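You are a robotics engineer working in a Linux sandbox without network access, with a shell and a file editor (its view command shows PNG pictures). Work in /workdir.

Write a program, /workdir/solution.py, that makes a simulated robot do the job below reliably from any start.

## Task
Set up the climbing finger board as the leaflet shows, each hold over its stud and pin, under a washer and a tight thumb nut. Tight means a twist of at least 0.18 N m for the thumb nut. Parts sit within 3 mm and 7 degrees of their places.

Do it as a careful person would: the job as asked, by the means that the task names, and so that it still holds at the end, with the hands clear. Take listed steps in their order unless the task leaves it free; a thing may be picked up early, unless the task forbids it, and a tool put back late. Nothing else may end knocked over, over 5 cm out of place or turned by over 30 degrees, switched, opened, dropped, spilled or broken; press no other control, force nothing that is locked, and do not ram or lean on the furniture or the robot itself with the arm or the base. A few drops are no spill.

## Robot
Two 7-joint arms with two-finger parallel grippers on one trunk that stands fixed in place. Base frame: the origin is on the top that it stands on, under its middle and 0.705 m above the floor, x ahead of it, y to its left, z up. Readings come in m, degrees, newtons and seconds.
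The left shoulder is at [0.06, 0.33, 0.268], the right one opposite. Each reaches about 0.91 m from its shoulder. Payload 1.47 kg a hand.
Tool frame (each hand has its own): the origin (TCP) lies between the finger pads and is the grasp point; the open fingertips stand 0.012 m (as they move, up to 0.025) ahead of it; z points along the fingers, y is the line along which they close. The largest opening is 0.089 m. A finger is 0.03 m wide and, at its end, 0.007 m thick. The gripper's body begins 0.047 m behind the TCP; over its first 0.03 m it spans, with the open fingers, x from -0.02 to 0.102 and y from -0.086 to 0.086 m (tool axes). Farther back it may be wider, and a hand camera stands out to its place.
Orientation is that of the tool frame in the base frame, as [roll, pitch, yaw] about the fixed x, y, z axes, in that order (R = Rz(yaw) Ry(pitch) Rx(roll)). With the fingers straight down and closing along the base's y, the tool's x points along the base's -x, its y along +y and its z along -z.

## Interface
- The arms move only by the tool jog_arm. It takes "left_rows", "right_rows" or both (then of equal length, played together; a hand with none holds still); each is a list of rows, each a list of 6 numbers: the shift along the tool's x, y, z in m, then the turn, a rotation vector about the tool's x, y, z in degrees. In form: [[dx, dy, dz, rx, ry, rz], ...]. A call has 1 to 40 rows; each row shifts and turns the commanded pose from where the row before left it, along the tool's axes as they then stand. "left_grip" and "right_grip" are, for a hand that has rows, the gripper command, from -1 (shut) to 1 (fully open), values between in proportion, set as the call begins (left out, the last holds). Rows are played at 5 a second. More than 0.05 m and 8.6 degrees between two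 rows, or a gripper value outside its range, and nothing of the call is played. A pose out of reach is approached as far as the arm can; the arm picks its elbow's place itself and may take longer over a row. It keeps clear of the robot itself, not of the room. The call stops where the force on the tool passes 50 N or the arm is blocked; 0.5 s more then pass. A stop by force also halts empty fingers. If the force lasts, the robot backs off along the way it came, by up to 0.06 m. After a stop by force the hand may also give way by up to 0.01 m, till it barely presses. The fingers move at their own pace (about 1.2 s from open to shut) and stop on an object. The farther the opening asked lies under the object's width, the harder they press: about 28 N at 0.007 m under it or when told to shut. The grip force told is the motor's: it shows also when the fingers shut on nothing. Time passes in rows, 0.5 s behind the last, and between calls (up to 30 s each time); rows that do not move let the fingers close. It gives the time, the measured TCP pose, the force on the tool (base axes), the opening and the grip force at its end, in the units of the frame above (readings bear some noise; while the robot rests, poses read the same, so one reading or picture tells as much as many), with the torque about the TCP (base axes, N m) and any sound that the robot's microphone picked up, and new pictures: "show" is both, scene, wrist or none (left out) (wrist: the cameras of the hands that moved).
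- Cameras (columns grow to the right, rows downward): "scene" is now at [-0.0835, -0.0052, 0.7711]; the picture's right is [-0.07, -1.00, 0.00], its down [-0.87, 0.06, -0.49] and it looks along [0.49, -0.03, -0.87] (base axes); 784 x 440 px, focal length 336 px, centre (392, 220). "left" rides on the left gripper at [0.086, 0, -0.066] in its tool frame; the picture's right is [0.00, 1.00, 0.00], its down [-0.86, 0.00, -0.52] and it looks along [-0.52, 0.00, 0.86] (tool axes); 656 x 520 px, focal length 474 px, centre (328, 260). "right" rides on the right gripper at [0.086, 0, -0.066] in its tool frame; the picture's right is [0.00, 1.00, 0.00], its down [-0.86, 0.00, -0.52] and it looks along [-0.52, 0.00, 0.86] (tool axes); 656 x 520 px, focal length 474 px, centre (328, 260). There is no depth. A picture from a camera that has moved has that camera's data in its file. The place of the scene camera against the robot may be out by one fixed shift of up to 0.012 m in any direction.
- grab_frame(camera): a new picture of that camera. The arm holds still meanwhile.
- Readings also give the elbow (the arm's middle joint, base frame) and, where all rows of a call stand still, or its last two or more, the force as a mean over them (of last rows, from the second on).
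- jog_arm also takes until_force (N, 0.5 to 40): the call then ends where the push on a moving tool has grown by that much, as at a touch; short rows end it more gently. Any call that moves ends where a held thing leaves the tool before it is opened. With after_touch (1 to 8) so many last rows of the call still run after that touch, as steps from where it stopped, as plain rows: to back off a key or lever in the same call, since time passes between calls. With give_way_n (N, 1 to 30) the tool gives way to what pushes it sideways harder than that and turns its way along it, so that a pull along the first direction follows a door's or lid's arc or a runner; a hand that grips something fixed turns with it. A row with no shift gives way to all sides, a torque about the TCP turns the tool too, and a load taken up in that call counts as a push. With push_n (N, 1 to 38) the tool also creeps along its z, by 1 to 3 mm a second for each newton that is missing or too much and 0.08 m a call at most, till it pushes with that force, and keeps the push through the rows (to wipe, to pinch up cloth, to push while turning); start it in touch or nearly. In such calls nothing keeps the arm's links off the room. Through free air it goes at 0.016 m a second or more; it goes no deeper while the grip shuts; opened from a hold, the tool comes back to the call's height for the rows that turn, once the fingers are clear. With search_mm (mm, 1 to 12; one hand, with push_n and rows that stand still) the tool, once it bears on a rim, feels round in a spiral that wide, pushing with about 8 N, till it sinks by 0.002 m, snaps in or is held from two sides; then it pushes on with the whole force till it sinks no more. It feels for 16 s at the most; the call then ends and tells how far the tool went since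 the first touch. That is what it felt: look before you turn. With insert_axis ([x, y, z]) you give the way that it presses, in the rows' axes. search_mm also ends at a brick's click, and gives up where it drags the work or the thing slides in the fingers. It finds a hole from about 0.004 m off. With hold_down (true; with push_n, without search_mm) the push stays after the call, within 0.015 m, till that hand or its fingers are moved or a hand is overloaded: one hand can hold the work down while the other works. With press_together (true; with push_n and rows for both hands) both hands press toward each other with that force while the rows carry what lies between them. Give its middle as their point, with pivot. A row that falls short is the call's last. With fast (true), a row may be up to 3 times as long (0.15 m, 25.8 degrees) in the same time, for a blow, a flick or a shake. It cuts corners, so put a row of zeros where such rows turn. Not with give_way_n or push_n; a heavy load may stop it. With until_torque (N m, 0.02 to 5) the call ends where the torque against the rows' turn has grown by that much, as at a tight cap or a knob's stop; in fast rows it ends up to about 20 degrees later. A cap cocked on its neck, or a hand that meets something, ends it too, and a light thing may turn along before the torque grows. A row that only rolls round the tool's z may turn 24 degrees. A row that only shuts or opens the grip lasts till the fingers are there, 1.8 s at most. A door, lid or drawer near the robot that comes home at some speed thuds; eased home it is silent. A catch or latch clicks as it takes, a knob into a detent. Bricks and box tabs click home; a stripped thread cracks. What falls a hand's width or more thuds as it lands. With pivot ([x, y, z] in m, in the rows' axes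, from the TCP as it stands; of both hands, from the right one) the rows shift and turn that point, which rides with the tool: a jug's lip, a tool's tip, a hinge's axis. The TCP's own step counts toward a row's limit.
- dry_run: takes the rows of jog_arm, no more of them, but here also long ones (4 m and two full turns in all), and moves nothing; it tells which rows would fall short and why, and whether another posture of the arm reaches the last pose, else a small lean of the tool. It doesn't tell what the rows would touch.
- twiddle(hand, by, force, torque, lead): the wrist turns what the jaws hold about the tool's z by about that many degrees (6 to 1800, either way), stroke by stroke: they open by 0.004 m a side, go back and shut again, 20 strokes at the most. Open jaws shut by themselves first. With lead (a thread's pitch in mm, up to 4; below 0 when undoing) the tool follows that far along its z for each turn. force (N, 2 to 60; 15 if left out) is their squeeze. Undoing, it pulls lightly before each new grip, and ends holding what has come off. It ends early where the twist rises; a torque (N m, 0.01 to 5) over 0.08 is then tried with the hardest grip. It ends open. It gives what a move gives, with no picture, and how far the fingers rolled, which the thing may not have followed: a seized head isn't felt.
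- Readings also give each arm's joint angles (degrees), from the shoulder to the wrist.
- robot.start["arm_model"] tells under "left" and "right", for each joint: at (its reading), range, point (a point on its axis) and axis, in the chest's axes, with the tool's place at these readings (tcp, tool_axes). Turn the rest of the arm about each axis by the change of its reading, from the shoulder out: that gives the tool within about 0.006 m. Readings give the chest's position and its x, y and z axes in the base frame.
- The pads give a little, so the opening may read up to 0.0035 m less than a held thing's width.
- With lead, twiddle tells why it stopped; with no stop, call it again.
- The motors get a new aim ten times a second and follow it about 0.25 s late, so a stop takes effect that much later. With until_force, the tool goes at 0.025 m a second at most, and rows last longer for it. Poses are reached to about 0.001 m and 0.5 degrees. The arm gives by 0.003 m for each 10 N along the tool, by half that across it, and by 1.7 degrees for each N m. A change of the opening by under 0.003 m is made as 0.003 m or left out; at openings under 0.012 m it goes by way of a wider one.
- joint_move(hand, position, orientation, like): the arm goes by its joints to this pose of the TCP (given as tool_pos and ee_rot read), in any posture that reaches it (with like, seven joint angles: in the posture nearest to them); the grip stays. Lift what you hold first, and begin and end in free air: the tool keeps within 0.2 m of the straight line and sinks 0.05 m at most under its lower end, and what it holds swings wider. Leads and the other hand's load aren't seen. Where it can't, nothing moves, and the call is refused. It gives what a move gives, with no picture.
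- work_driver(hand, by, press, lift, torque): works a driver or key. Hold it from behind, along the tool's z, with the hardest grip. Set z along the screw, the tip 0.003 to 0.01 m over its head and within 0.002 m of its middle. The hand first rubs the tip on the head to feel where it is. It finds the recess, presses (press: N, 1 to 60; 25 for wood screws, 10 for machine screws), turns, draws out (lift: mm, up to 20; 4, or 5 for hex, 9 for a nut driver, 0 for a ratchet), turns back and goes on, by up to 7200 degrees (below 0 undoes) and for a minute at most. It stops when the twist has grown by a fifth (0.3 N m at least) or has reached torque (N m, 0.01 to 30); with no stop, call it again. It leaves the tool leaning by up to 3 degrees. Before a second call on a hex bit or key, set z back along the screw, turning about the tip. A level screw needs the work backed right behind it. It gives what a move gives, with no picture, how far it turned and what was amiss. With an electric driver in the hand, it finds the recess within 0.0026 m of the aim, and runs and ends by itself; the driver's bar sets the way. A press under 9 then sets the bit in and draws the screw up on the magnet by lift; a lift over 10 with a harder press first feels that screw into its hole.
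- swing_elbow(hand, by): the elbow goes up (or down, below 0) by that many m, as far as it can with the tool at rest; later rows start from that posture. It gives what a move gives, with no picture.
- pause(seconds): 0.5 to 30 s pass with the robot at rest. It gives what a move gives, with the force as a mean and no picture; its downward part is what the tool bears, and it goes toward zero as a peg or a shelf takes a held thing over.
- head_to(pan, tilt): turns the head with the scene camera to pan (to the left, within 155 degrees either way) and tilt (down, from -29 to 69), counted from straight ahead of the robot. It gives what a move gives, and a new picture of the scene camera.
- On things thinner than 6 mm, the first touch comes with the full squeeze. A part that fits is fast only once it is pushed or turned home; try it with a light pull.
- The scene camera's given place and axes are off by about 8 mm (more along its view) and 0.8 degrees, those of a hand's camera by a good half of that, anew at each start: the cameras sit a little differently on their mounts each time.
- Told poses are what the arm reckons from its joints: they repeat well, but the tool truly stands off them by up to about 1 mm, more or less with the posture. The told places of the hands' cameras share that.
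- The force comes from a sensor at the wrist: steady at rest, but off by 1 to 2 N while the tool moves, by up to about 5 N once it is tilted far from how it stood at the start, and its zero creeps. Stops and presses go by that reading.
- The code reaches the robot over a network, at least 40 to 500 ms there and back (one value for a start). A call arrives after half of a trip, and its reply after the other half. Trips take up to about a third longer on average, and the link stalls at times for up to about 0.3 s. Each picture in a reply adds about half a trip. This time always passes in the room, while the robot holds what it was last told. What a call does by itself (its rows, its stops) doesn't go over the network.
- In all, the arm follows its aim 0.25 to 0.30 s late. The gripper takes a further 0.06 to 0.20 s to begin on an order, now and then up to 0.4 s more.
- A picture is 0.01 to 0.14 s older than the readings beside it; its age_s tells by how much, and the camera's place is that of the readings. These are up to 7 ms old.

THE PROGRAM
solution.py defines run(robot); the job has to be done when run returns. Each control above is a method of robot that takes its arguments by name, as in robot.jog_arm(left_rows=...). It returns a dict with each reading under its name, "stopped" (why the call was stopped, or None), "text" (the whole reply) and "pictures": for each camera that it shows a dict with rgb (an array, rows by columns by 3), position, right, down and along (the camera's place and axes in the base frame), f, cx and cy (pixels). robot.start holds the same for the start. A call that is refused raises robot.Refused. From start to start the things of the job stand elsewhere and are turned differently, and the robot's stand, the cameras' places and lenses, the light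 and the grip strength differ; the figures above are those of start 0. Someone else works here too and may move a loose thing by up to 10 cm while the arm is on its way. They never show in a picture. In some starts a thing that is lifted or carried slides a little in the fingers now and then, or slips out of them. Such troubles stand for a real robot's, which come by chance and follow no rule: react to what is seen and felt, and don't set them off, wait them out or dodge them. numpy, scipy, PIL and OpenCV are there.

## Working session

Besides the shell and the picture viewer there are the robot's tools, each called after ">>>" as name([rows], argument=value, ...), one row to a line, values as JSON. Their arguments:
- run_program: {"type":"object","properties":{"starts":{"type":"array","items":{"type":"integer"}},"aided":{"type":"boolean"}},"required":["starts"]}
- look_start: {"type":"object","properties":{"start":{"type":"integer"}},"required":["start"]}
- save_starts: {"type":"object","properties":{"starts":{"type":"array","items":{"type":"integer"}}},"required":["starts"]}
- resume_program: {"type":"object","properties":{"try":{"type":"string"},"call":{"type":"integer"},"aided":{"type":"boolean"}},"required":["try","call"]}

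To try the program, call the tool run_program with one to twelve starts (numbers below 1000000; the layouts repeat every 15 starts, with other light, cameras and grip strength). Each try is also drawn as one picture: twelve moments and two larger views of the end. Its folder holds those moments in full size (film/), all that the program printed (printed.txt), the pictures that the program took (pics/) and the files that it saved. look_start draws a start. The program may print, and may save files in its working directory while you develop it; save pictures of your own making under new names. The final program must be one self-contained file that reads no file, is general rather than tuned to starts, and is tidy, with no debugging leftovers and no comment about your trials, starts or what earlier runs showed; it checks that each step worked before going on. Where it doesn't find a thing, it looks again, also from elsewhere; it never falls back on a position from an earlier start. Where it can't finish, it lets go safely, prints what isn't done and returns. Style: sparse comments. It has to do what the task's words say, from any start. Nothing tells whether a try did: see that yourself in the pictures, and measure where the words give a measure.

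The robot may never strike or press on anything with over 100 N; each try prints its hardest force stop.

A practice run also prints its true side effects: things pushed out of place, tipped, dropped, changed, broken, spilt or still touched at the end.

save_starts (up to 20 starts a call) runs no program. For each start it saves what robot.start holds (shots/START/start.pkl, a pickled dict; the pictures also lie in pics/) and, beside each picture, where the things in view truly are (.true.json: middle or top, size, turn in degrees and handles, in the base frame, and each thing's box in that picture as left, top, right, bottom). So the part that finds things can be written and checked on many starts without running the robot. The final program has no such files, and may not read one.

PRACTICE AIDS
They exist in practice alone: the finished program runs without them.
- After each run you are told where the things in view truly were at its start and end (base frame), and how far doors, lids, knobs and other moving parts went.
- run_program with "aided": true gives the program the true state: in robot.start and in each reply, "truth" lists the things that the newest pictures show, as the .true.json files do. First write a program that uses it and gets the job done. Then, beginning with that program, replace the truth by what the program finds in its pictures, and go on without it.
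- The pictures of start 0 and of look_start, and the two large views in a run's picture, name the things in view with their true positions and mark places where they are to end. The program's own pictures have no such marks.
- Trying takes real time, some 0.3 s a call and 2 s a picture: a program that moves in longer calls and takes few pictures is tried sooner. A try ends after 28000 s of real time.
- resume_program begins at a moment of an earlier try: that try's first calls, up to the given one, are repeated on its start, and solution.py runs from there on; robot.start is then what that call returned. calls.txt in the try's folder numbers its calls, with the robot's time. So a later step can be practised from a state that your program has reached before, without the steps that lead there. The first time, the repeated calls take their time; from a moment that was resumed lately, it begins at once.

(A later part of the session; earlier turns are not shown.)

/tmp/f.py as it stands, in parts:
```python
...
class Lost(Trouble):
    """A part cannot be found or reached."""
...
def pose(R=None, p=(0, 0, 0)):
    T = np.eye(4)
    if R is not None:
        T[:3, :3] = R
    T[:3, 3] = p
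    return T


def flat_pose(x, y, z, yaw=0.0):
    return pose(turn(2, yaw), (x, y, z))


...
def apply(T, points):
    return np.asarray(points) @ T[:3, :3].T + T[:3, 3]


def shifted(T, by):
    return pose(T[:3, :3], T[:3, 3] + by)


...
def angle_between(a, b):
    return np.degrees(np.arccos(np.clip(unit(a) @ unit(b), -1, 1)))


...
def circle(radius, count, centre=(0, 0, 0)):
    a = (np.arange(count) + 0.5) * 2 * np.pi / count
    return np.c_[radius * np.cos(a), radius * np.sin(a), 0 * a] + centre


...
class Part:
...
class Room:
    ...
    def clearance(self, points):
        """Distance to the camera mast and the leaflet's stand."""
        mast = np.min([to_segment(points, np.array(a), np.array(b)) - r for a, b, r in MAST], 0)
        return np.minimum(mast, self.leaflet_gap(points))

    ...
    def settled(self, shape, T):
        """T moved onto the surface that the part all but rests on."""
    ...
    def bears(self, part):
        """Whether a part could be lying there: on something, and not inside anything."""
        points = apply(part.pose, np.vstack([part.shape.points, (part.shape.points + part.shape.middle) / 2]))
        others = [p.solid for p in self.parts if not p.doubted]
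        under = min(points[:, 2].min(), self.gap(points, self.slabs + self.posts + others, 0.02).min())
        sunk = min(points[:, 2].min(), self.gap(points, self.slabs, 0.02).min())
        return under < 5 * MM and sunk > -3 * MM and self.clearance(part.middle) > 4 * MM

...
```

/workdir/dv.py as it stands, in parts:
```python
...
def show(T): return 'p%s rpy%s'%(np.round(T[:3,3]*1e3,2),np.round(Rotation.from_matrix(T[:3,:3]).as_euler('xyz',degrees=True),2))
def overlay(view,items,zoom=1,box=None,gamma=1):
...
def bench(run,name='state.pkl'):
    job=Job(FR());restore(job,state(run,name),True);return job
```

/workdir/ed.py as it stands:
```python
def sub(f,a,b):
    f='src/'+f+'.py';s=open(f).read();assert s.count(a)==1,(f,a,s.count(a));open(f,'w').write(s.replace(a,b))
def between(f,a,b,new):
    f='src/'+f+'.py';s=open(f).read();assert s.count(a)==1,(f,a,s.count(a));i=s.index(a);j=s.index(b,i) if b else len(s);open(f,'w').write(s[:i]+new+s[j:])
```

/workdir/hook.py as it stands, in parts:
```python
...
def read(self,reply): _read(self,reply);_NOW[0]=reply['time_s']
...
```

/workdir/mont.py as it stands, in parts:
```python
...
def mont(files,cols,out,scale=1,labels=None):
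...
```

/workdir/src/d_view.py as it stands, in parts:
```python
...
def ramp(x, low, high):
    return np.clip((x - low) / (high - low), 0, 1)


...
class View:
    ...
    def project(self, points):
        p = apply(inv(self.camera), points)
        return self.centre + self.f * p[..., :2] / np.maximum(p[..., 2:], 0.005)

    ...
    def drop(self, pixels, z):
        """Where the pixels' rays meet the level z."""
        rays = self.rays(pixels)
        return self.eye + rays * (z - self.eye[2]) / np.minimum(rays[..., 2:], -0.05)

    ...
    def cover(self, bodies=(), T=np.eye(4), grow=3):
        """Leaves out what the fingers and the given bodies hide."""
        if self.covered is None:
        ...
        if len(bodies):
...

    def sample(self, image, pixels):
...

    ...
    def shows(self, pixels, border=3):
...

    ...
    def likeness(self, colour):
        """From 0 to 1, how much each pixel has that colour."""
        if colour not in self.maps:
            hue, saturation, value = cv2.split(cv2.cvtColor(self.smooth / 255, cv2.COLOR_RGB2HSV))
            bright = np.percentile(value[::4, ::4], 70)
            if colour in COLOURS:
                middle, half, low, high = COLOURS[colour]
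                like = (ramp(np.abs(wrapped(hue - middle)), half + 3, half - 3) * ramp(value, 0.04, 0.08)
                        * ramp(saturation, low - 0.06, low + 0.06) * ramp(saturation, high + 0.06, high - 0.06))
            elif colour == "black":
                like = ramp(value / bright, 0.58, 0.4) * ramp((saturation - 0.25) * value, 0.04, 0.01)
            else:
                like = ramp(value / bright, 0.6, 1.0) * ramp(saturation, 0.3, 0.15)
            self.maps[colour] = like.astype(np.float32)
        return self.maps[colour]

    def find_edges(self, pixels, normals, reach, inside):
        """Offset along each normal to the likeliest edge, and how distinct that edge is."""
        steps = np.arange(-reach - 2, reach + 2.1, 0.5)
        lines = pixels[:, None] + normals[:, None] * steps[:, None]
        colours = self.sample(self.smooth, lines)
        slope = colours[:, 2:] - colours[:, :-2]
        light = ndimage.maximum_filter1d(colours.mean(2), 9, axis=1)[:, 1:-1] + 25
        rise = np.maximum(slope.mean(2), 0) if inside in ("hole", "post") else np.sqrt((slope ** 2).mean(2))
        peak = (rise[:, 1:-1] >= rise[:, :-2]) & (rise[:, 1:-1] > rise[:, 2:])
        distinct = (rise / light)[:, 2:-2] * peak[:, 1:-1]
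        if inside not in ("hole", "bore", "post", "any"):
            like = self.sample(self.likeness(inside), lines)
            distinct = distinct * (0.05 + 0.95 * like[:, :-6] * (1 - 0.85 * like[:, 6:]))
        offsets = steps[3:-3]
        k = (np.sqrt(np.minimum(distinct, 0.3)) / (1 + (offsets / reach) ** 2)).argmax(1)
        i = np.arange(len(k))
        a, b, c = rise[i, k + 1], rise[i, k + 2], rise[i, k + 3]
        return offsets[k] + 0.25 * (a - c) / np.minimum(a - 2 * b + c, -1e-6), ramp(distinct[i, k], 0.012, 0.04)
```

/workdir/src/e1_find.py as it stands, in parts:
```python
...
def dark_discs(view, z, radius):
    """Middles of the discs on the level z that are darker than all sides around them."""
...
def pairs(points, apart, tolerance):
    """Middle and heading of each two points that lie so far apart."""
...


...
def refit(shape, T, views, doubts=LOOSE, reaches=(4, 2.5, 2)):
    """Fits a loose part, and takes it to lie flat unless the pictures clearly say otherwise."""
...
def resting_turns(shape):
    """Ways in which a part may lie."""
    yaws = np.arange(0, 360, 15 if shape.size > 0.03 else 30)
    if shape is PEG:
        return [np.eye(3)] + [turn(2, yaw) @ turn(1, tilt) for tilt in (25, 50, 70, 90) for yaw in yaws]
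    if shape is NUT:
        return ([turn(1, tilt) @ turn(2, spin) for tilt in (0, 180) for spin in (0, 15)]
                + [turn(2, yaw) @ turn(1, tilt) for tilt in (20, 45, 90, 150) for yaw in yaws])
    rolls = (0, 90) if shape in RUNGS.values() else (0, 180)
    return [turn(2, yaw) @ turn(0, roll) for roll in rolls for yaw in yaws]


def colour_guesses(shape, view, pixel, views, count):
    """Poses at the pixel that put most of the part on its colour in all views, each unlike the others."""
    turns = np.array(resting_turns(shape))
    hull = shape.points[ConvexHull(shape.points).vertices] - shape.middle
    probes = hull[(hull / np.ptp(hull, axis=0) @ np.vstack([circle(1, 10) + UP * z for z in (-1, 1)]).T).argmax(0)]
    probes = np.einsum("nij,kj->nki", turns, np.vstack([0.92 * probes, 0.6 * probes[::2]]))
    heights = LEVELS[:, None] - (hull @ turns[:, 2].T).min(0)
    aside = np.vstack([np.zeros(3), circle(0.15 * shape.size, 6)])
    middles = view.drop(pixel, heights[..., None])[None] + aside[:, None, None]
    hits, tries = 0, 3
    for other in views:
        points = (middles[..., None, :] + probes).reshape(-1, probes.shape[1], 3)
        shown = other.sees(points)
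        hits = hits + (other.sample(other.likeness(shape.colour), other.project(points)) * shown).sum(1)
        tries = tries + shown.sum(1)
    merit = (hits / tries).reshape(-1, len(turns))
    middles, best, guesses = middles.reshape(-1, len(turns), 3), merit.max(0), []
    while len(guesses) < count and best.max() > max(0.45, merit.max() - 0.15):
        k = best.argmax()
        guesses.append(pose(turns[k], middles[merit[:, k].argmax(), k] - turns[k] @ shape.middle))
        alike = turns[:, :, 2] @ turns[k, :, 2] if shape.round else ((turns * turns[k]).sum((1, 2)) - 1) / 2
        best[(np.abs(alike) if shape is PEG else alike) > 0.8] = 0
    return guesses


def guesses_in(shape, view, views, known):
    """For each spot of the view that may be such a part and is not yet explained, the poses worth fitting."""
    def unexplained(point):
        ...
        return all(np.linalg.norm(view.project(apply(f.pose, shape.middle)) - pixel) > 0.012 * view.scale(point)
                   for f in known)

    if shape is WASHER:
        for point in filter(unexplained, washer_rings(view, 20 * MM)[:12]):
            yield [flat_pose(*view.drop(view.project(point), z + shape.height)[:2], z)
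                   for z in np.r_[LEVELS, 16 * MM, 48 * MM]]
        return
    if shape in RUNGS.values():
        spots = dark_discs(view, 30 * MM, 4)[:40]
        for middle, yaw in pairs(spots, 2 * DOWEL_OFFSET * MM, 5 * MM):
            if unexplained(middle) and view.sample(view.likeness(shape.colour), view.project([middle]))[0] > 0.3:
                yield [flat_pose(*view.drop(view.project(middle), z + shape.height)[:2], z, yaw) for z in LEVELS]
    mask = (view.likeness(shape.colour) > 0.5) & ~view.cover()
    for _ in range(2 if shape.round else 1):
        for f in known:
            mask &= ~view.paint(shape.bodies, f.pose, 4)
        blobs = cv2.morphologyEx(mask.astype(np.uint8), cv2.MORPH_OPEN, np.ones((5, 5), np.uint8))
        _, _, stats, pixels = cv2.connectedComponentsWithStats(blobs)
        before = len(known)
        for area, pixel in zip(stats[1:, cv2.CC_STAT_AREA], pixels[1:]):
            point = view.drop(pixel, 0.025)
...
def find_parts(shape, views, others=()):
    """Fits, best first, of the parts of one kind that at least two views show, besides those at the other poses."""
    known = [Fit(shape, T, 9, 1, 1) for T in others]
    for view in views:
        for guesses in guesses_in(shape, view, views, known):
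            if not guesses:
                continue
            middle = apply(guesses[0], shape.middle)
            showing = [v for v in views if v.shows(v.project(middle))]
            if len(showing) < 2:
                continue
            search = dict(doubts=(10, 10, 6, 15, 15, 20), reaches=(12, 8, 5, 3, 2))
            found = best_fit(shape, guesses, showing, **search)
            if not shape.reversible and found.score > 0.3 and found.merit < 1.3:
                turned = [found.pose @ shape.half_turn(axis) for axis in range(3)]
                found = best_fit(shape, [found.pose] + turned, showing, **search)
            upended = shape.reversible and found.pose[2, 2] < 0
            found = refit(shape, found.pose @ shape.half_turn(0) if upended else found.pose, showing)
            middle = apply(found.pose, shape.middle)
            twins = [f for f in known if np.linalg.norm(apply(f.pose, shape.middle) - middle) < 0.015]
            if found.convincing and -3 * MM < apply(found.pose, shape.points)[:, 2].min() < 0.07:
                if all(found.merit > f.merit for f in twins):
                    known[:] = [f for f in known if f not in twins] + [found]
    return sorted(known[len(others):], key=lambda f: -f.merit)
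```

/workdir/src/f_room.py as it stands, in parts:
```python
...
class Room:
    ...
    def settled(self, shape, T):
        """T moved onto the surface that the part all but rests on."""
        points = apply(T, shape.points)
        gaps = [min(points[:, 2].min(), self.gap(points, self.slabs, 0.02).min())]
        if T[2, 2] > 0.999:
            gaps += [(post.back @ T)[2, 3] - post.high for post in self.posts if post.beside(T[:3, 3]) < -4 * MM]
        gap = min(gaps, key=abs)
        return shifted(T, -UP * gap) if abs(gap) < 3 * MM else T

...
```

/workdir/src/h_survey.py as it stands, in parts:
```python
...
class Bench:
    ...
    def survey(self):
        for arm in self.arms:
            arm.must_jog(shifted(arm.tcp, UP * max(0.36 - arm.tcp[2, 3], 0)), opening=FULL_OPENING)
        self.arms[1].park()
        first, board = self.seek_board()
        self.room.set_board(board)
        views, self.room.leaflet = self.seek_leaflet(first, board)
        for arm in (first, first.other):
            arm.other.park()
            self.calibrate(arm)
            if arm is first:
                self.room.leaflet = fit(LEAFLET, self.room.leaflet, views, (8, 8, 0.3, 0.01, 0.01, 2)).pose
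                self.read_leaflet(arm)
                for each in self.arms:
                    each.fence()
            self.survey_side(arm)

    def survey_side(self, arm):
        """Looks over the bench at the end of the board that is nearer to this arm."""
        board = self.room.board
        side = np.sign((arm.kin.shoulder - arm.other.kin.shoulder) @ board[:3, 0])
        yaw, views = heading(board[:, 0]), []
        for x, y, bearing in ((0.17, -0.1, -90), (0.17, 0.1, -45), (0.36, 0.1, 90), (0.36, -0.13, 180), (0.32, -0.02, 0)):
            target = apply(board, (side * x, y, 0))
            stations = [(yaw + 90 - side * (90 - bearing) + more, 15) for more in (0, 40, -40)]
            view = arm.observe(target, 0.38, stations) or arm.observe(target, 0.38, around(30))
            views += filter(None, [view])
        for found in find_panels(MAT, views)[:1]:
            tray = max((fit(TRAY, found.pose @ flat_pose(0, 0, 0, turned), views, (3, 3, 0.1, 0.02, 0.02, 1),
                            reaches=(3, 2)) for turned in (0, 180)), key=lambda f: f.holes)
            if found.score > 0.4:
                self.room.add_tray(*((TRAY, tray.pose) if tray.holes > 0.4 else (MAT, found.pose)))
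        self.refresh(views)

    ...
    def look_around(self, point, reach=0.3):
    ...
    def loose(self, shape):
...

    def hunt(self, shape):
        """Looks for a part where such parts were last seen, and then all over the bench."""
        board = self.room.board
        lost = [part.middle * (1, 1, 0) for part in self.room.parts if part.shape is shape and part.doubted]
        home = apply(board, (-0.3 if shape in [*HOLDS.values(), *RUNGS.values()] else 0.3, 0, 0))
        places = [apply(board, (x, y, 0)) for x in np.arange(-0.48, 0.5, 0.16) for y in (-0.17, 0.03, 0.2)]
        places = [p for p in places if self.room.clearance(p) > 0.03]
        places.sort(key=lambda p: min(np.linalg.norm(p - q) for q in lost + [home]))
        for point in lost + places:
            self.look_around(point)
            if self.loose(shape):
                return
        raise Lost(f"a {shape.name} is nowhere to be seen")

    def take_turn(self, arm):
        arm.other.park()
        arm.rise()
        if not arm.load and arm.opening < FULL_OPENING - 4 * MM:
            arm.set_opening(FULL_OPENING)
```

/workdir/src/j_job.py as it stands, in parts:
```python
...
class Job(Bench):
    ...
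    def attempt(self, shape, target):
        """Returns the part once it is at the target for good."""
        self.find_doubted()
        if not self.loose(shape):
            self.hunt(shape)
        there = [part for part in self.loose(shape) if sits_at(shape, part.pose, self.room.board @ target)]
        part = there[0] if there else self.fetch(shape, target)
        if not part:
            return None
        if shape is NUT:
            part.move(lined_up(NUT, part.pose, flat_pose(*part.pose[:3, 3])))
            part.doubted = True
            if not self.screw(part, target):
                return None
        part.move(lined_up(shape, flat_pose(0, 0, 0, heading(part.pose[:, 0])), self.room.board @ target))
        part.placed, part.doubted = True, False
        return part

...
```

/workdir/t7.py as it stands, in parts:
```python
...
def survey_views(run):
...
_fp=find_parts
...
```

View /workdir/v/a.png

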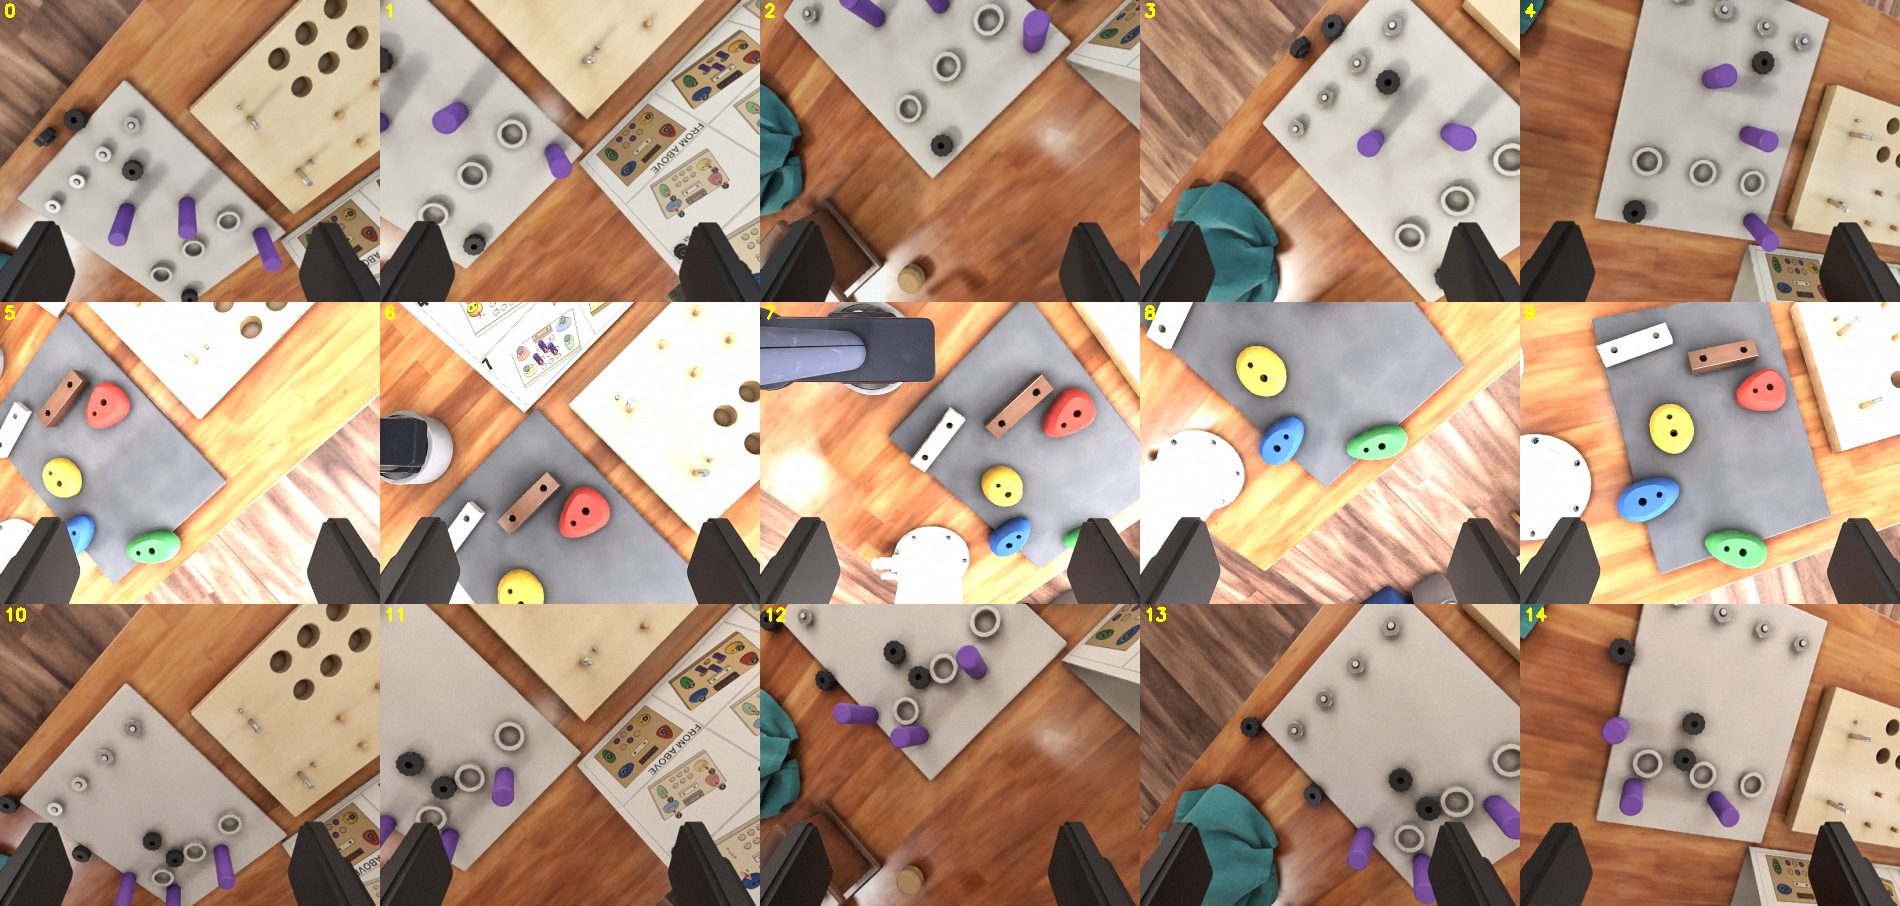

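```bash
cd /workdir && python - <<'E'
from ed import *
sub('d_view','''                middle, half, low, high = COLOURS[colour]
''','''                middle, half, low, high = COLOURS[colour]
                if colour == "yellow":    # it pales toward lemon where the picture is overexposed
                    burnt = ramp(value, 0.95, 0.99)
                    middle, low = middle + 7 * burnt, low - 0.15 * burnt
''')
sub('d_view','''            distinct = distinct * (0.05 + 0.95 * like[:, :-6] * (1 - 0.85 * like[:, 6:]))
''','''            floor = 0.3 if inside in RUNGS else 0.05
            distinct = distinct * (floor + (1 - floor) * like[:, :-6] * (1 - 0.85 * like[:, 6:]))
''')
between('e1_find','''    if shape in RUNGS.values():
        spots''','''    mask = (view.likeness(shape.colour) > 0.5)''','''    if len(shape.holes) == 2:
        a, b = np.array(shape.holes)[:, 0] * MM
        for middle, yaw in pairs(dark_discs(view, 30 * MM, 4)[:40], b - a, 0.07 * (b - a) + MM):
            pixel = view.project(middle)
            if unexplained(middle) and view.sample(view.likeness(shape.colour), [pixel])[0] > 0.3:
                yield [flat_pose(*view.drop(pixel, z + shape.height)[:2], z, yaw + way) @ flat_pose(-(a + b) / 2, 0, 0)
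                       for z in LEVELS for way in (0, 180)[:2 - shape.reversible]]
''')
E
cat > t8.py <<'E'
import sys;sys.argv=['x']
exec(open('t7.py').read())
job,G=survey_views('018_start34');V=G[1]
known=[Fit(NUT,p.pose,9,1,1) for p in job.room.parts if p.shape is NUT]
ims=[]
for k,v in enumerate(V):
    for gs in guesses_in(NUT,v,V,known):
        if not gs: print(k,'no guess');continue
        m=apply(gs[0],NUT.middle);showing=[w for w in V if w.shows(w.project(m))]
        fs=[fit(NUT,g,showing,doubts=(10,10,6,15,15,20),reaches=(12,8,5,3,2)) for g in gs]
        print(k,m,len(showing),[(round(f.score,2),round(f.holes,2),round(angle_between(f.pose[:3,2],UP))) for f in fs])
        f=max(fs,key=lambda f:f.merit)
        if m[0]>.75 and len(showing)>1: ims+=[overlay(w,it,3,(m,90,90),.6) for w in showing for it in ([],[(NUT,f.pose)])]
for v in (V[0],V[3]):
    c=np.array([.79,.17,.012]);im=(np.dstack([v.likeness('black')]*3)*255).astype(np.uint8);w=v.rgb;ims.append(overlay(v,[],3,(c,90,90),.6));v.rgb=im;ims.append(overlay(v,[],3,(c,90,90)));v.rgb=w
mont(ims,4,'v/a.png',1,list(range(len(ims))))
E
python t8.py
```

```text
0 [0.7987 0.1643 0.0141] 2 [(np.float64(0.35), np.float64(0.4), 142), (np.float64(0.36), np.float64(0.39), 28), (np.float64(0.36), np.float64(0.36), 89), (np.float64(0.27), np.float64(0.33), 90), (np.float64(0.31), np.float64(0.39), 92)]
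3 [0.7991 0.1639 0.0141] 2 [(np.float64(0.31), np.float64(0.38), 143), (np.float64(0.35), np.float64(0.41), 26), (np.float64(0.33), np.float64(0.37), 88), (np.float64(0.29), np.float64(0.27), 96), (np.float64(0.33), np.float64(0.44), 91)]
```

View /workdir/v/a.png

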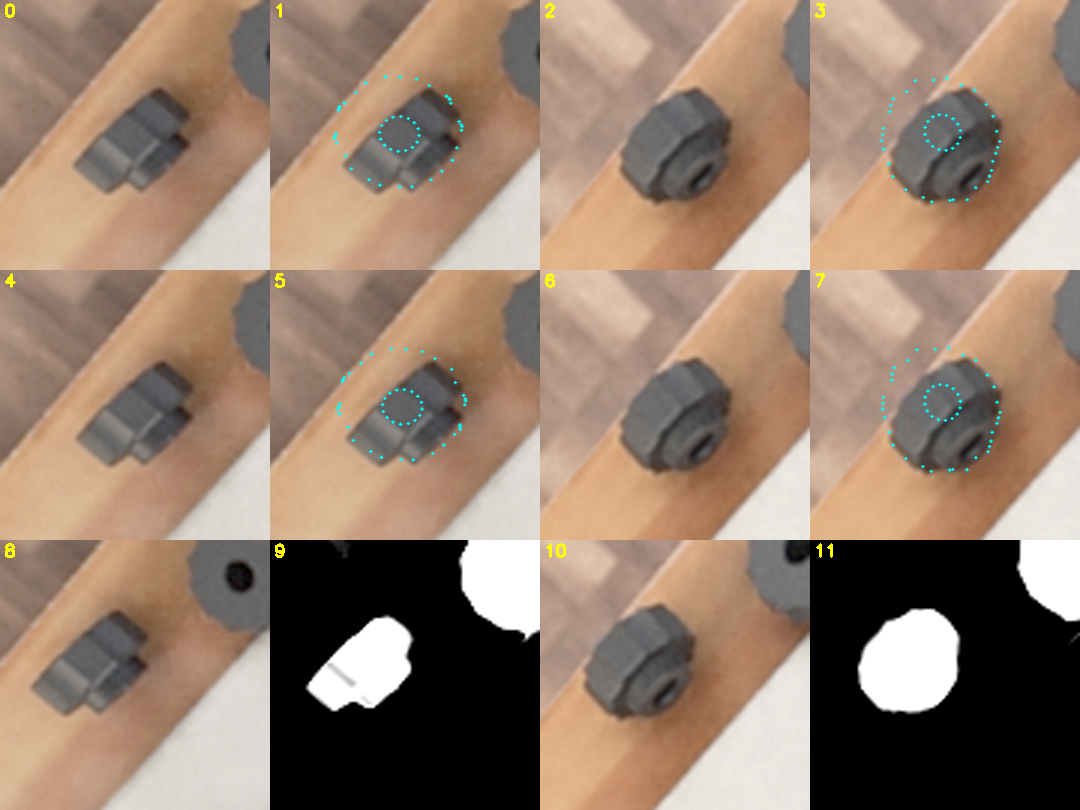

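```bash
cd /workdir && python - <<'E'
from ed import *
sub('e1_find',"yaws = np.arange(0, 360, 15 if shape.size > 0.03 else 30)","yaws = np.arange(0, 360, 15)")
sub('e1_find',"aside = np.vstack([np.zeros(3), circle(0.15 * shape.size, 6)])","aside = np.vstack([np.zeros(3), circle(0.08 * shape.size, 5), circle(0.17 * shape.size, 7)])")
E
python t8.py | sed 's/np.float64//g'; (python t7.py 018_start{25,26,27,28,29} 016_start{15,16,17,18,19} > v/o1.txt &  python t7.py 018_start{30,32,34,35,37} 016_start{20,21,22,23,24} > v/o2.txt; wait); cat v/o1.txt v/o2.txt
```

```text
0 [0.7994 0.164  0.0141] 2 [((0.31), (0.34), 150), ((0.71), (0.71), 84), ((0.32), (0.33), 30), ((0.33), (0.42), 97), ((0.29), (0.24), 85)]
3 [0.8016 0.1676 0.0141] 2 [((0.26), (0.36), 147), ((0.71), (0.71), 84), ((0.33), (0.42), 26), ((0.36), (0.2), 40), ((0.3), (0.26), 89)]
start25 dar 93 pal 98 red 98 blu 98 yel 99 gre 95 was 80@16,77@16,74@16,73@16 thu 97,94,91,88 peg 98,97,95 extra 5 trays ['mat', 'tray'] 41s
start26 dar 91 pal 98 red 97 blu 99 yel 99 gre 97 was 87@14,83@14,81@14,81@14 thu 98,98,97,96 peg 98,98,97 extra 5 trays ['mat', 'tray'] 43s
start27 dar 92 pal 99 red 99 blu 99 yel 99 gre 97 was 87@15,85@15,84@15,64@15 thu 99,98,96,96 peg 99,98,98 extra 5 trays ['mat', 'tray'] 45s
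start28 dar 79 pal 94 red 99 blu 99 yel 99 gre 96 was 83@15,76@15,75@15,73@15 thu 98,96,91,86 !!!peg 99,95 extra 9 trays ['mat', 'tray'] 39s
start29 dar 89 pal 94 red 99 blu 97 yel 99 gre 96 was 76@15,68@16,66@15,67@15 thu 98,97,95,81 peg 95,92,91 extra 7 trays ['mat', 'tray'] 41s
start15 dar 96 pal 92 red 99 blu 98 yel 99 gre 98 was 80@15,76@15,79@15,78@15 thu 99,99,80,79 peg 99,98,92 extra 7 trays ['mat', 'tray'] 43s
start16 dar 94 pal 98 red 97 blu 98 yel 99 gre 94 was 83@16,79@16,76@16,55@24 thu 98,98,98,97 peg 99,99,95 extra 8 trays ['mat', 'tray'] 45s
start17 dar 94 pal 96 red 99 blu 98 yel 99 gre 96 was 78@16,75@15,75@16,75@16 !!!thu 99,97 peg 99,99,99 extra 6 trays ['mat', 'tray'] 44s
start18 dar 95 pal 99 red 99 blu 99 yel 99 gre 97 was 78@15,75@15,71@15,68@15 !!!thu 98,97,94 peg 98,97,97 extra 3 trays ['mat', 'tray'] 34s
start19 dar 87 pal 94 red 99 blu 97 yel 99 gre 95 was 80@15,79@15,77@15,72@15 thu 98,89,88,75 peg 99,99,99 extra 7 trays ['mat', 'tray'] 45s
start30 dar 89 pal 94 red 98 blu 98 yel 99 gre 97 was 77@15,69@15,65@15,64@15 thu 95,96,75,75 peg 98,95,93 extra 4 trays ['mat', 'tray'] 42s
start32 dar 89 pal 97 red 97 blu 94 yel 98 gre 93 was 81@14,81@14,80@14,76@14 thu 98,97,93,90 peg 99,99,99 extra 3 trays ['mat', 'tray'] 40s
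start34 dar 88 pal 99 red 98 blu 98 yel 99 gre 95 was 77@16,73@16,73@16,65@16 thu 97,97,94,72 peg 99,99,99 extra 4 trays ['mat', 'tray'] 45s
start35 dar 95 pal 98 red 97 blu 90 yel 99 gre 77 was 77@16,67@16,69@21,66@17 thu 85,79,71,61 peg 90,88,84 extra 5 trays ['mat', 'tray'] 38s
start37 dar 84 pal 99 red 97 blu 99 yel 99 gre 95 was 81@14,79@15,74@15,75@14 thu 99,89,88,82 peg 99,99,98 extra 4 trays ['mat', 'tray'] 40s
start20 dar 94 pal 91 red 97 blu 97 yel 99 gre 96 was 78@15,76@16,76@15,73@16 thu 98,90,88,80 peg 99,99,98 extra 4 trays ['mat', 'tray'] 45s
start21 dar 93 pal 98 red 97 blu 92 yel 93 gre 90 was 77@15,72@15,72@15,67@15 thu 99,98,97,83 peg 97,97,90 extra 5 trays ['mat', 'tray'] 32s
start22 dar 87 pal 99 red 98 blu 96 yel 99 gre 93 was 85@16,81@15,78@15,74@15 !!!thu 98,85,85 peg 93,86,81 extra 6 trays ['mat', 'tray'] 45s
start23 dar 89 pal 98 red 99 blu 98 yel 99 gre 97 was 79@16,81@22,78@16,74@16 !!!thu 94,88,82 peg 98,93,91 extra 5 trays ['mat', 'tray'] 36s
start24 dar 91 pal 97 red 98 blu 99 yel 99 gre 97 was 58@8,69@15,64@15,64@15 thu 97,90,76,79 peg 98,98,94 extra 8 trays ['mat', 'tray'] 49s
```

```bash
cd /workdir && cat > t8.py <<'E'
import sys;A=sys.argv[1:];sys.argv=['x']
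exec(open('t7.py').read())
ims=[]
for a in A:
    run,name=a.split(':');sh=dict(n=NUT,p=PEG,w=WASHER)[name]
    job,G=survey_views(run);V=G[1]
    old=[p for p in job.room.parts if p.shape is sh];job.room.parts=[]
    F=_fp(sh,V)
    print(run,'found',[(np.round(apply(f.pose,sh.middle),3).tolist(),round(f.score,2),round(angle_between(f.pose[:3,2],UP)),job.room.bears(Part(sh,job.room.settled(sh,f.pose)))) for f in F])
    for p in old:
        if all(np.linalg.norm(apply(f.pose,sh.middle)-p.middle)>.008 for f in F):
            S_=[v for v in V if v.shows(v.project(p.middle))]
            print('  missing',show(p.pose),len(S_),S_ and round(refit(sh,p.pose,S_).score,2))
            ims+=[overlay(v,[(sh,p.pose)],1.5,(p.middle,140,140),.7) for v in S_]
mont(ims,8,'v/a.png',1,list(range(len(ims))))
E
python t8.py 018_start28:p 016_start17:n 016_start18:n 016_start22:n 016_start23:n | sed 's/np.float64//g; s/np.True_/T/g; s/np.False_/F/g'
```

```text
018_start28 found [([0.615, 0.219, 0.044], (0.99), 0, T), ([0.805, 0.38, 0.013], (0.96), 90, T)]
  missing p[728.34 109.85   0.  ] rpy[-0.    0.   57.06] 1 1.0
016_start17 found [([0.552, 0.246, 0.016], (0.99), 0, T), ([0.709, 0.279, 0.017], (0.98), 0, T)]
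  missing p[825.32 225.72   8.46] rpy[ 12.92  51.45 -28.16] 2 0.92
  missing p[777.51 162.72   1.58] rpy[ 9.54  6.21 11.05] 2 0.93
016_start18 found [([0.63, 0.188, 0.016], (0.98), 0, T), ([0.583, 0.248, 0.016], (0.97), 0, T), ([0.563, 0.349, 0.017], (0.94), 0, T)]
016_start22 found [([0.487, 0.33, 0.017], (0.98), 0, T), ([0.648, 0.119, 0.01], (0.85), 13, T), ([0.821, 0.214, 0.012], (0.85), 50, T)]
  missing p[714.55 413.31   7.72] rpy[18.72 47.15 69.81] 4 0.46
016_start23 found [([0.625, 0.29, 0.019], (0.94), 0, T), ([0.582, 0.442, 0.019], (0.89), 0, T), ([0.616, 0.49, 0.019], (0.83), 0, T)]
```

View /workdir/v/a.png

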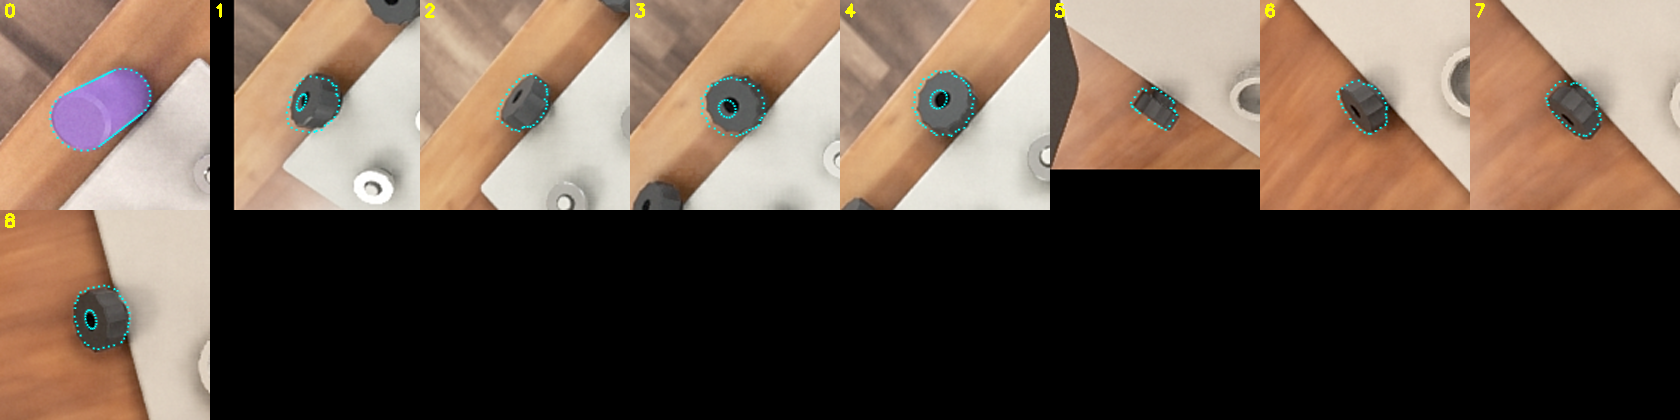

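```bash
cd /workdir && cat > t9.py <<'E'
import sys;sys.argv=['x']
exec(open('t7.py').read())
ims=[]
for run,ids in (('016_start17',(0,3)),('016_start22',(2,4)),('016_start18',(0,3)),('016_start23',(0,3))):
    job,G=survey_views(run);V=G[1]
    for i in ids:
        v=V[i];im=v.rgb[:,:,::-1].copy();m=(v.likeness('black')>.5)&~v.cover();im[m]=(im[m]*.5+(0,0,127)).astype(np.uint8);ims.append(im)
    known=[f for f in _fp(NUT,V)]
    for k,v in enumerate(V):
      for gs in guesses_in(NUT,v,V,known):
        if not gs: print(k,'no guess');continue
        m=apply(gs[0],NUT.middle);showing=[w for w in V if w.shows(w.project(m))]
        fs=[fit(NUT,g,showing,doubts=(10,10,6,15,15,20),reaches=(12,8,5,3,2)) for g in gs] if showing else []
        print(run,k,m,len(showing),[(float(round(f.score,2)),round(angle_between(f.pose[:3,2],UP))) for f in fs])
mont(ims,4,'v/a.png',.7,list(range(len(ims))))
E
python t9.py
```

```text
016_start17 0 [0.7751 0.1605 0.0141] 2 [(0.74, 174), (0.75, 170), (0.92, 12), (0.43, 84), (0.52, 61)]
016_start17 0 [0.8283 0.2196 0.0125] 2 [(0.92, 52), (0.4, 175), (0.67, 88), (0.41, 15), (0.29, 42)]
016_start17 3 [0.774  0.16   0.0141] 2 [(0.74, 174), (0.73, 176), (0.65, 174), (0.52, 19), (0.93, 12)]
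016_start17 3 [0.8258 0.2191 0.0147] 2 [(0.47, 88), (0.92, 52), (0.42, 89), (0.34, 16), (0.35, 150)]
016_start22 0 [0.7173 0.4194 0.0147] 4 [(0.32, 77), (0.46, 53), (0.38, 92), (0.31, 42), (0.36, 2)]
016_start22 1 [0.2775 0.5172 0.0147] 1 [(0.33, 98), (0.63, 69), (0.4, 86), (0.43, 83), (0.73, 168)]
016_start22 1 [0.2592 0.6037 0.0125] 1 [(0.3, 42), (0.33, 87), (0.41, 153), (0.33, 48), (0.5, 93)]
016_start22 2 [0.7168 0.417  0.0125] 4 [(0.47, 53), (0.22, 87), (0.39, 91), (0.36, 3), (0.32, 42)]
016_start22 2 [0.8915 0.5408 0.0362] 1 [(0.0, 20), (0.42, 20), (0.12, 148), (0.0, 90), (0.33, 87)]
016_start22 3 [0.7168 0.4188 0.0147] 4 [(0.3, 86), (0.47, 53), (0.3, 88), (0.32, 12), (0.45, 82)]
016_start22 4 [0.7175 0.4191 0.0147] 4 [(0.34, 77), (0.47, 53), (0.32, 82), (0.32, 42), (0.35, 2)]
016_start18 0 [0.658  0.1055 0.0141] 1 [(0.7, 163), (0.92, 11), (0.69, 164), (0.65, 157), (0.95, 14)]
016_start18 1 [0.2686 0.6071 0.0141] 1 [(0.43, 143), (0.23, 40), (0.3, 94), (0.0, 45), (0.26, 19)]
016_start18 3 [0.5442 0.3038 0.0147] 5 [(0.29, 84), (0.24, 84), (0.38, 139), (0.28, 136), (0.27, 95)]
016_start23 0 [0.7095 0.0987 0.0141] 1 [(0.45, 153), (0.44, 99), (0.49, 29), (0.8, 167), (0.89, 14)]
```

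View /workdir/v/a.png

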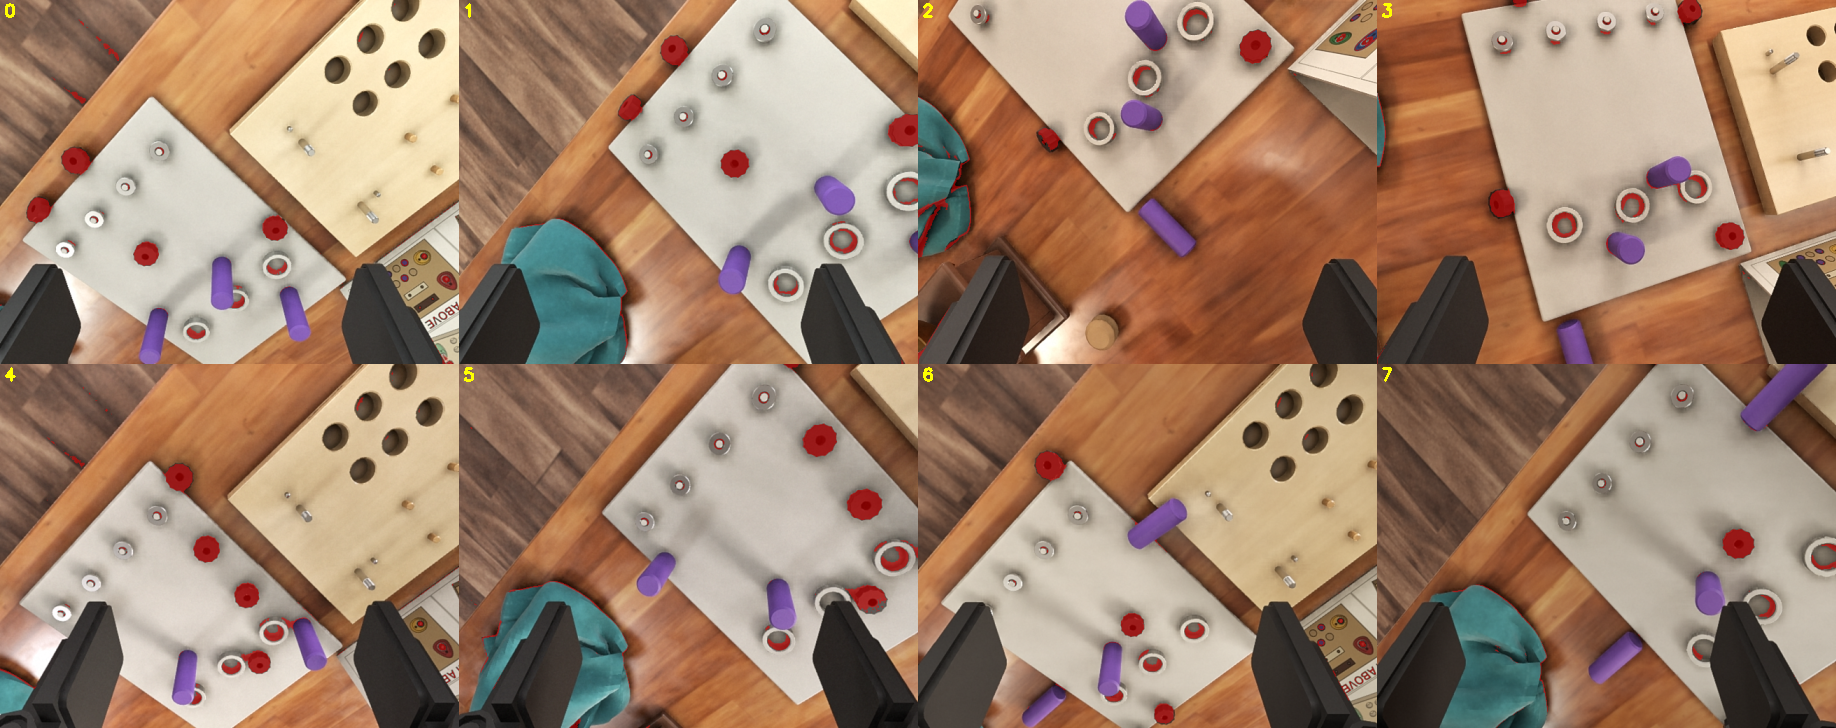

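```bash
cd /workdir && python - <<'E'
from ed import *
sub('d_view','floor = 0.3 if inside in RUNGS else 0.05','floor = 0.05 if inside in VIVID else 0.25')
sub('d_view','ramp((saturation - 0.25) * value, 0.04, 0.01)','ramp((saturation - 0.25) * value, 0.05, 0.02)')
sub('e1_find','if found.convincing and -3 * MM <','if found.convincing and -6 * MM <')
sub('f_room','return shifted(T, -UP * gap) if abs(gap) < 3 * MM else T','return shifted(T, -UP * gap) if -6 * MM < gap < 3.5 * MM else T')
sub('h_survey','''        for x, y, bearing in ((0.17, -0.1, -90), (0.17, 0.1, -45), (0.36, 0.1, 90), (0.36, -0.13, 180), (0.32, -0.02, 0)):
''','''        for x, y, bearing in ((0.17, -0.1, -90), (0.17, 0.1, -45), (0.36, 0.1, 90), (0.36, -0.13, 180),
                              (0.24, -0.15, 135), (0.32, -0.02, 0)):
''')
sub('h_survey','''            self.survey_side(arm)

''','''            self.survey_side(arm)
        for shape, count in STOCK.items():
            self.hunt(shape, count, 6)

''')
between('h_survey','    def hunt(self, shape):','    def take_turn','''    def hunt(self, shape, wanted=1, looks=None):
        """Looks for missing parts where they were last seen, and then all over the bench."""
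        board = self.room.board
        lost = [part.middle * (1, 1, 0) for part in self.room.parts if part.shape is shape and part.doubted]
        home = apply(board, (-0.3 if shape in [*HOLDS.values(), *RUNGS.values()] else 0.3, 0, 0))
        places = [apply(board, (x, y, 0)) for x in np.arange(-0.48, 0.5, 0.16) for y in (-0.17, 0.03, 0.2)]
        places = [p for p in places if self.room.clearance(p) > 0.03]
        places.sort(key=lambda p: min(np.linalg.norm(p - q) for q in lost + [home]))
        for point in (lost + places)[:looks]:
            if len(self.loose(shape)) < wanted:
                self.look_around(point)

''')
sub('j_job','''        if not self.loose(shape):
            self.hunt(shape)
''','''        self.hunt(shape)
        if not self.loose(shape):
            raise Lost(f"a {shape.name} is nowhere to be seen")
''')
E
(python t7.py 018_start{25,26,27,28,29} 016_start{15,16,17,18,19} > v/o1.txt &  python t7.py 018_start{30,32,34,35,37} 016_start{20,21,22,23,24} > v/o2.txt; wait); cat v/o1.txt v/o2.txt | cut -c1-140
```

```text
start25 dar 92 pal 98 red 98 blu 98 yel 99 gre 95 was 80@16,77@16,74@16,73@16 thu 97,97,95,90 peg 98,97,95 extra 5 trays ['mat', 'tray'] 49s
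start26 dar 90 pal 98 red 97 blu 99 yel 99 gre 97 was 87@14,83@14,81@14,81@14 thu 98,98,98,97 peg 98,98,97 extra 5 trays ['mat', 'tray'] 53s
start27 dar 92 pal 99 red 99 blu 99 yel 99 gre 97 was 87@15,85@15,84@15,64@15 thu 98,98,97,96 peg 99,98,98 extra 5 trays ['mat', 'tray'] 53s
start28 dar 76 pal 94 red 99 blu 99 yel 99 gre 96 was 83@15,76@15,75@15,73@15 thu 97,97,96,92 !!!peg 99,95 extra 9 trays ['mat', 'tray'] 52s
start29 dar 88 pal 94 red 99 blu 97 yel 99 gre 96 was 76@15,68@16,66@15,67@15 thu 98,97,96,91 peg 95,92,91 extra 7 trays ['mat', 'tray'] 46s
start15 dar 96 pal 92 red 99 blu 98 yel 99 gre 98 was 80@15,76@15,79@15,78@15 thu 99,99,89,87 peg 99,98,77 extra 7 trays ['mat', 'tray'] 41s
start16 dar 94 pal 98 red 97 blu 98 yel 99 gre 94 was 83@16,79@16,76@16,55@24 thu 98,98,98,97 peg 99,99,95 extra 8 trays ['mat', 'tray'] 56s
start17 dar 94 pal 95 red 99 blu 98 yel 99 gre 96 was 78@16,75@15,75@16,75@16 thu 98,98,95,93 peg 99,99,99 extra 6 trays ['mat', 'tray'] 50s
start18 dar 95 pal 98 red 99 blu 99 yel 99 gre 97 was 78@15,75@15,71@15,68@15 !!!thu 98,97,96 peg 98,97,97 extra 3 trays ['mat', 'tray'] 41s
start19 dar 86 pal 94 red 99 blu 97 yel 99 gre 95 was 80@15,79@15,77@15,72@15 thu 98,90,89,88 peg 99,99,99 extra 7 trays ['mat', 'tray'] 53s
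start30 dar 89 pal 92 red 98 blu 98 yel 99 gre 97 was 77@15,69@15,65@15,64@15 thu 96,96,82,81 peg 98,95,93 extra 4 trays ['mat', 'tray'] 46s
start32 dar 89 pal 97 red 97 blu 94 yel 98 gre 93 was 81@14,81@14,80@14,76@14 thu 98,98,95,89 peg 99,99,99 extra 4 trays ['mat', 'tray'] 53s
start34 dar 88 pal 99 red 98 blu 98 yel 99 gre 95 was 77@16,73@16,73@16,65@16 thu 97,97,96,91 peg 99,99,99 extra 4 trays ['mat', 'tray'] 54s
start35 dar 95 pal 98 red 97 blu 90 yel 99 gre 77 was 77@16,67@16,69@21,66@17 thu 85,80,77,75 peg 90,88,84 extra 5 trays ['mat', 'tray'] 48s
start37 dar 82 pal 99 red 97 blu 99 yel 99 gre 95 was 81@14,79@15,74@15,75@14 thu 99,93,93,91 peg 99,99,98 extra 4 trays ['mat', 'tray'] 40s
start20 dar 94 pal 91 red 97 blu 97 yel 99 gre 96 was 78@15,76@16,76@15,73@16 thu 98,92,91,84 peg 99,99,98 extra 4 trays ['mat', 'tray'] 51s
start21 dar 93 pal 98 red 97 blu 92 yel 93 gre 90 was 77@15,72@15,72@15,67@15 thu 99,98,98,91 peg 97,97,90 extra 5 trays ['mat', 'tray'] 43s
start22 dar 86 pal 99 red 98 blu 96 yel 99 gre 93 was 85@16,81@15,78@15,74@15 thu 98,95,94,75 peg 93,86,81 extra 6 trays ['mat', 'tray'] 50s
start23 dar 88 pal 97 red 99 blu 98 yel 99 gre 97 was 79@16,81@22,78@16,74@16 !!!thu 95,93,92 peg 98,93,91 extra 5 trays ['mat', 'tray'] 33s
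start24 dar 90 pal 97 red 98 blu 99 yel 99 gre 97 was 58@8,69@15,64@15,64@15 thu 97,90,77,77 peg 98,98,94 extra 8 trays ['mat', 'tray'] 49s
```

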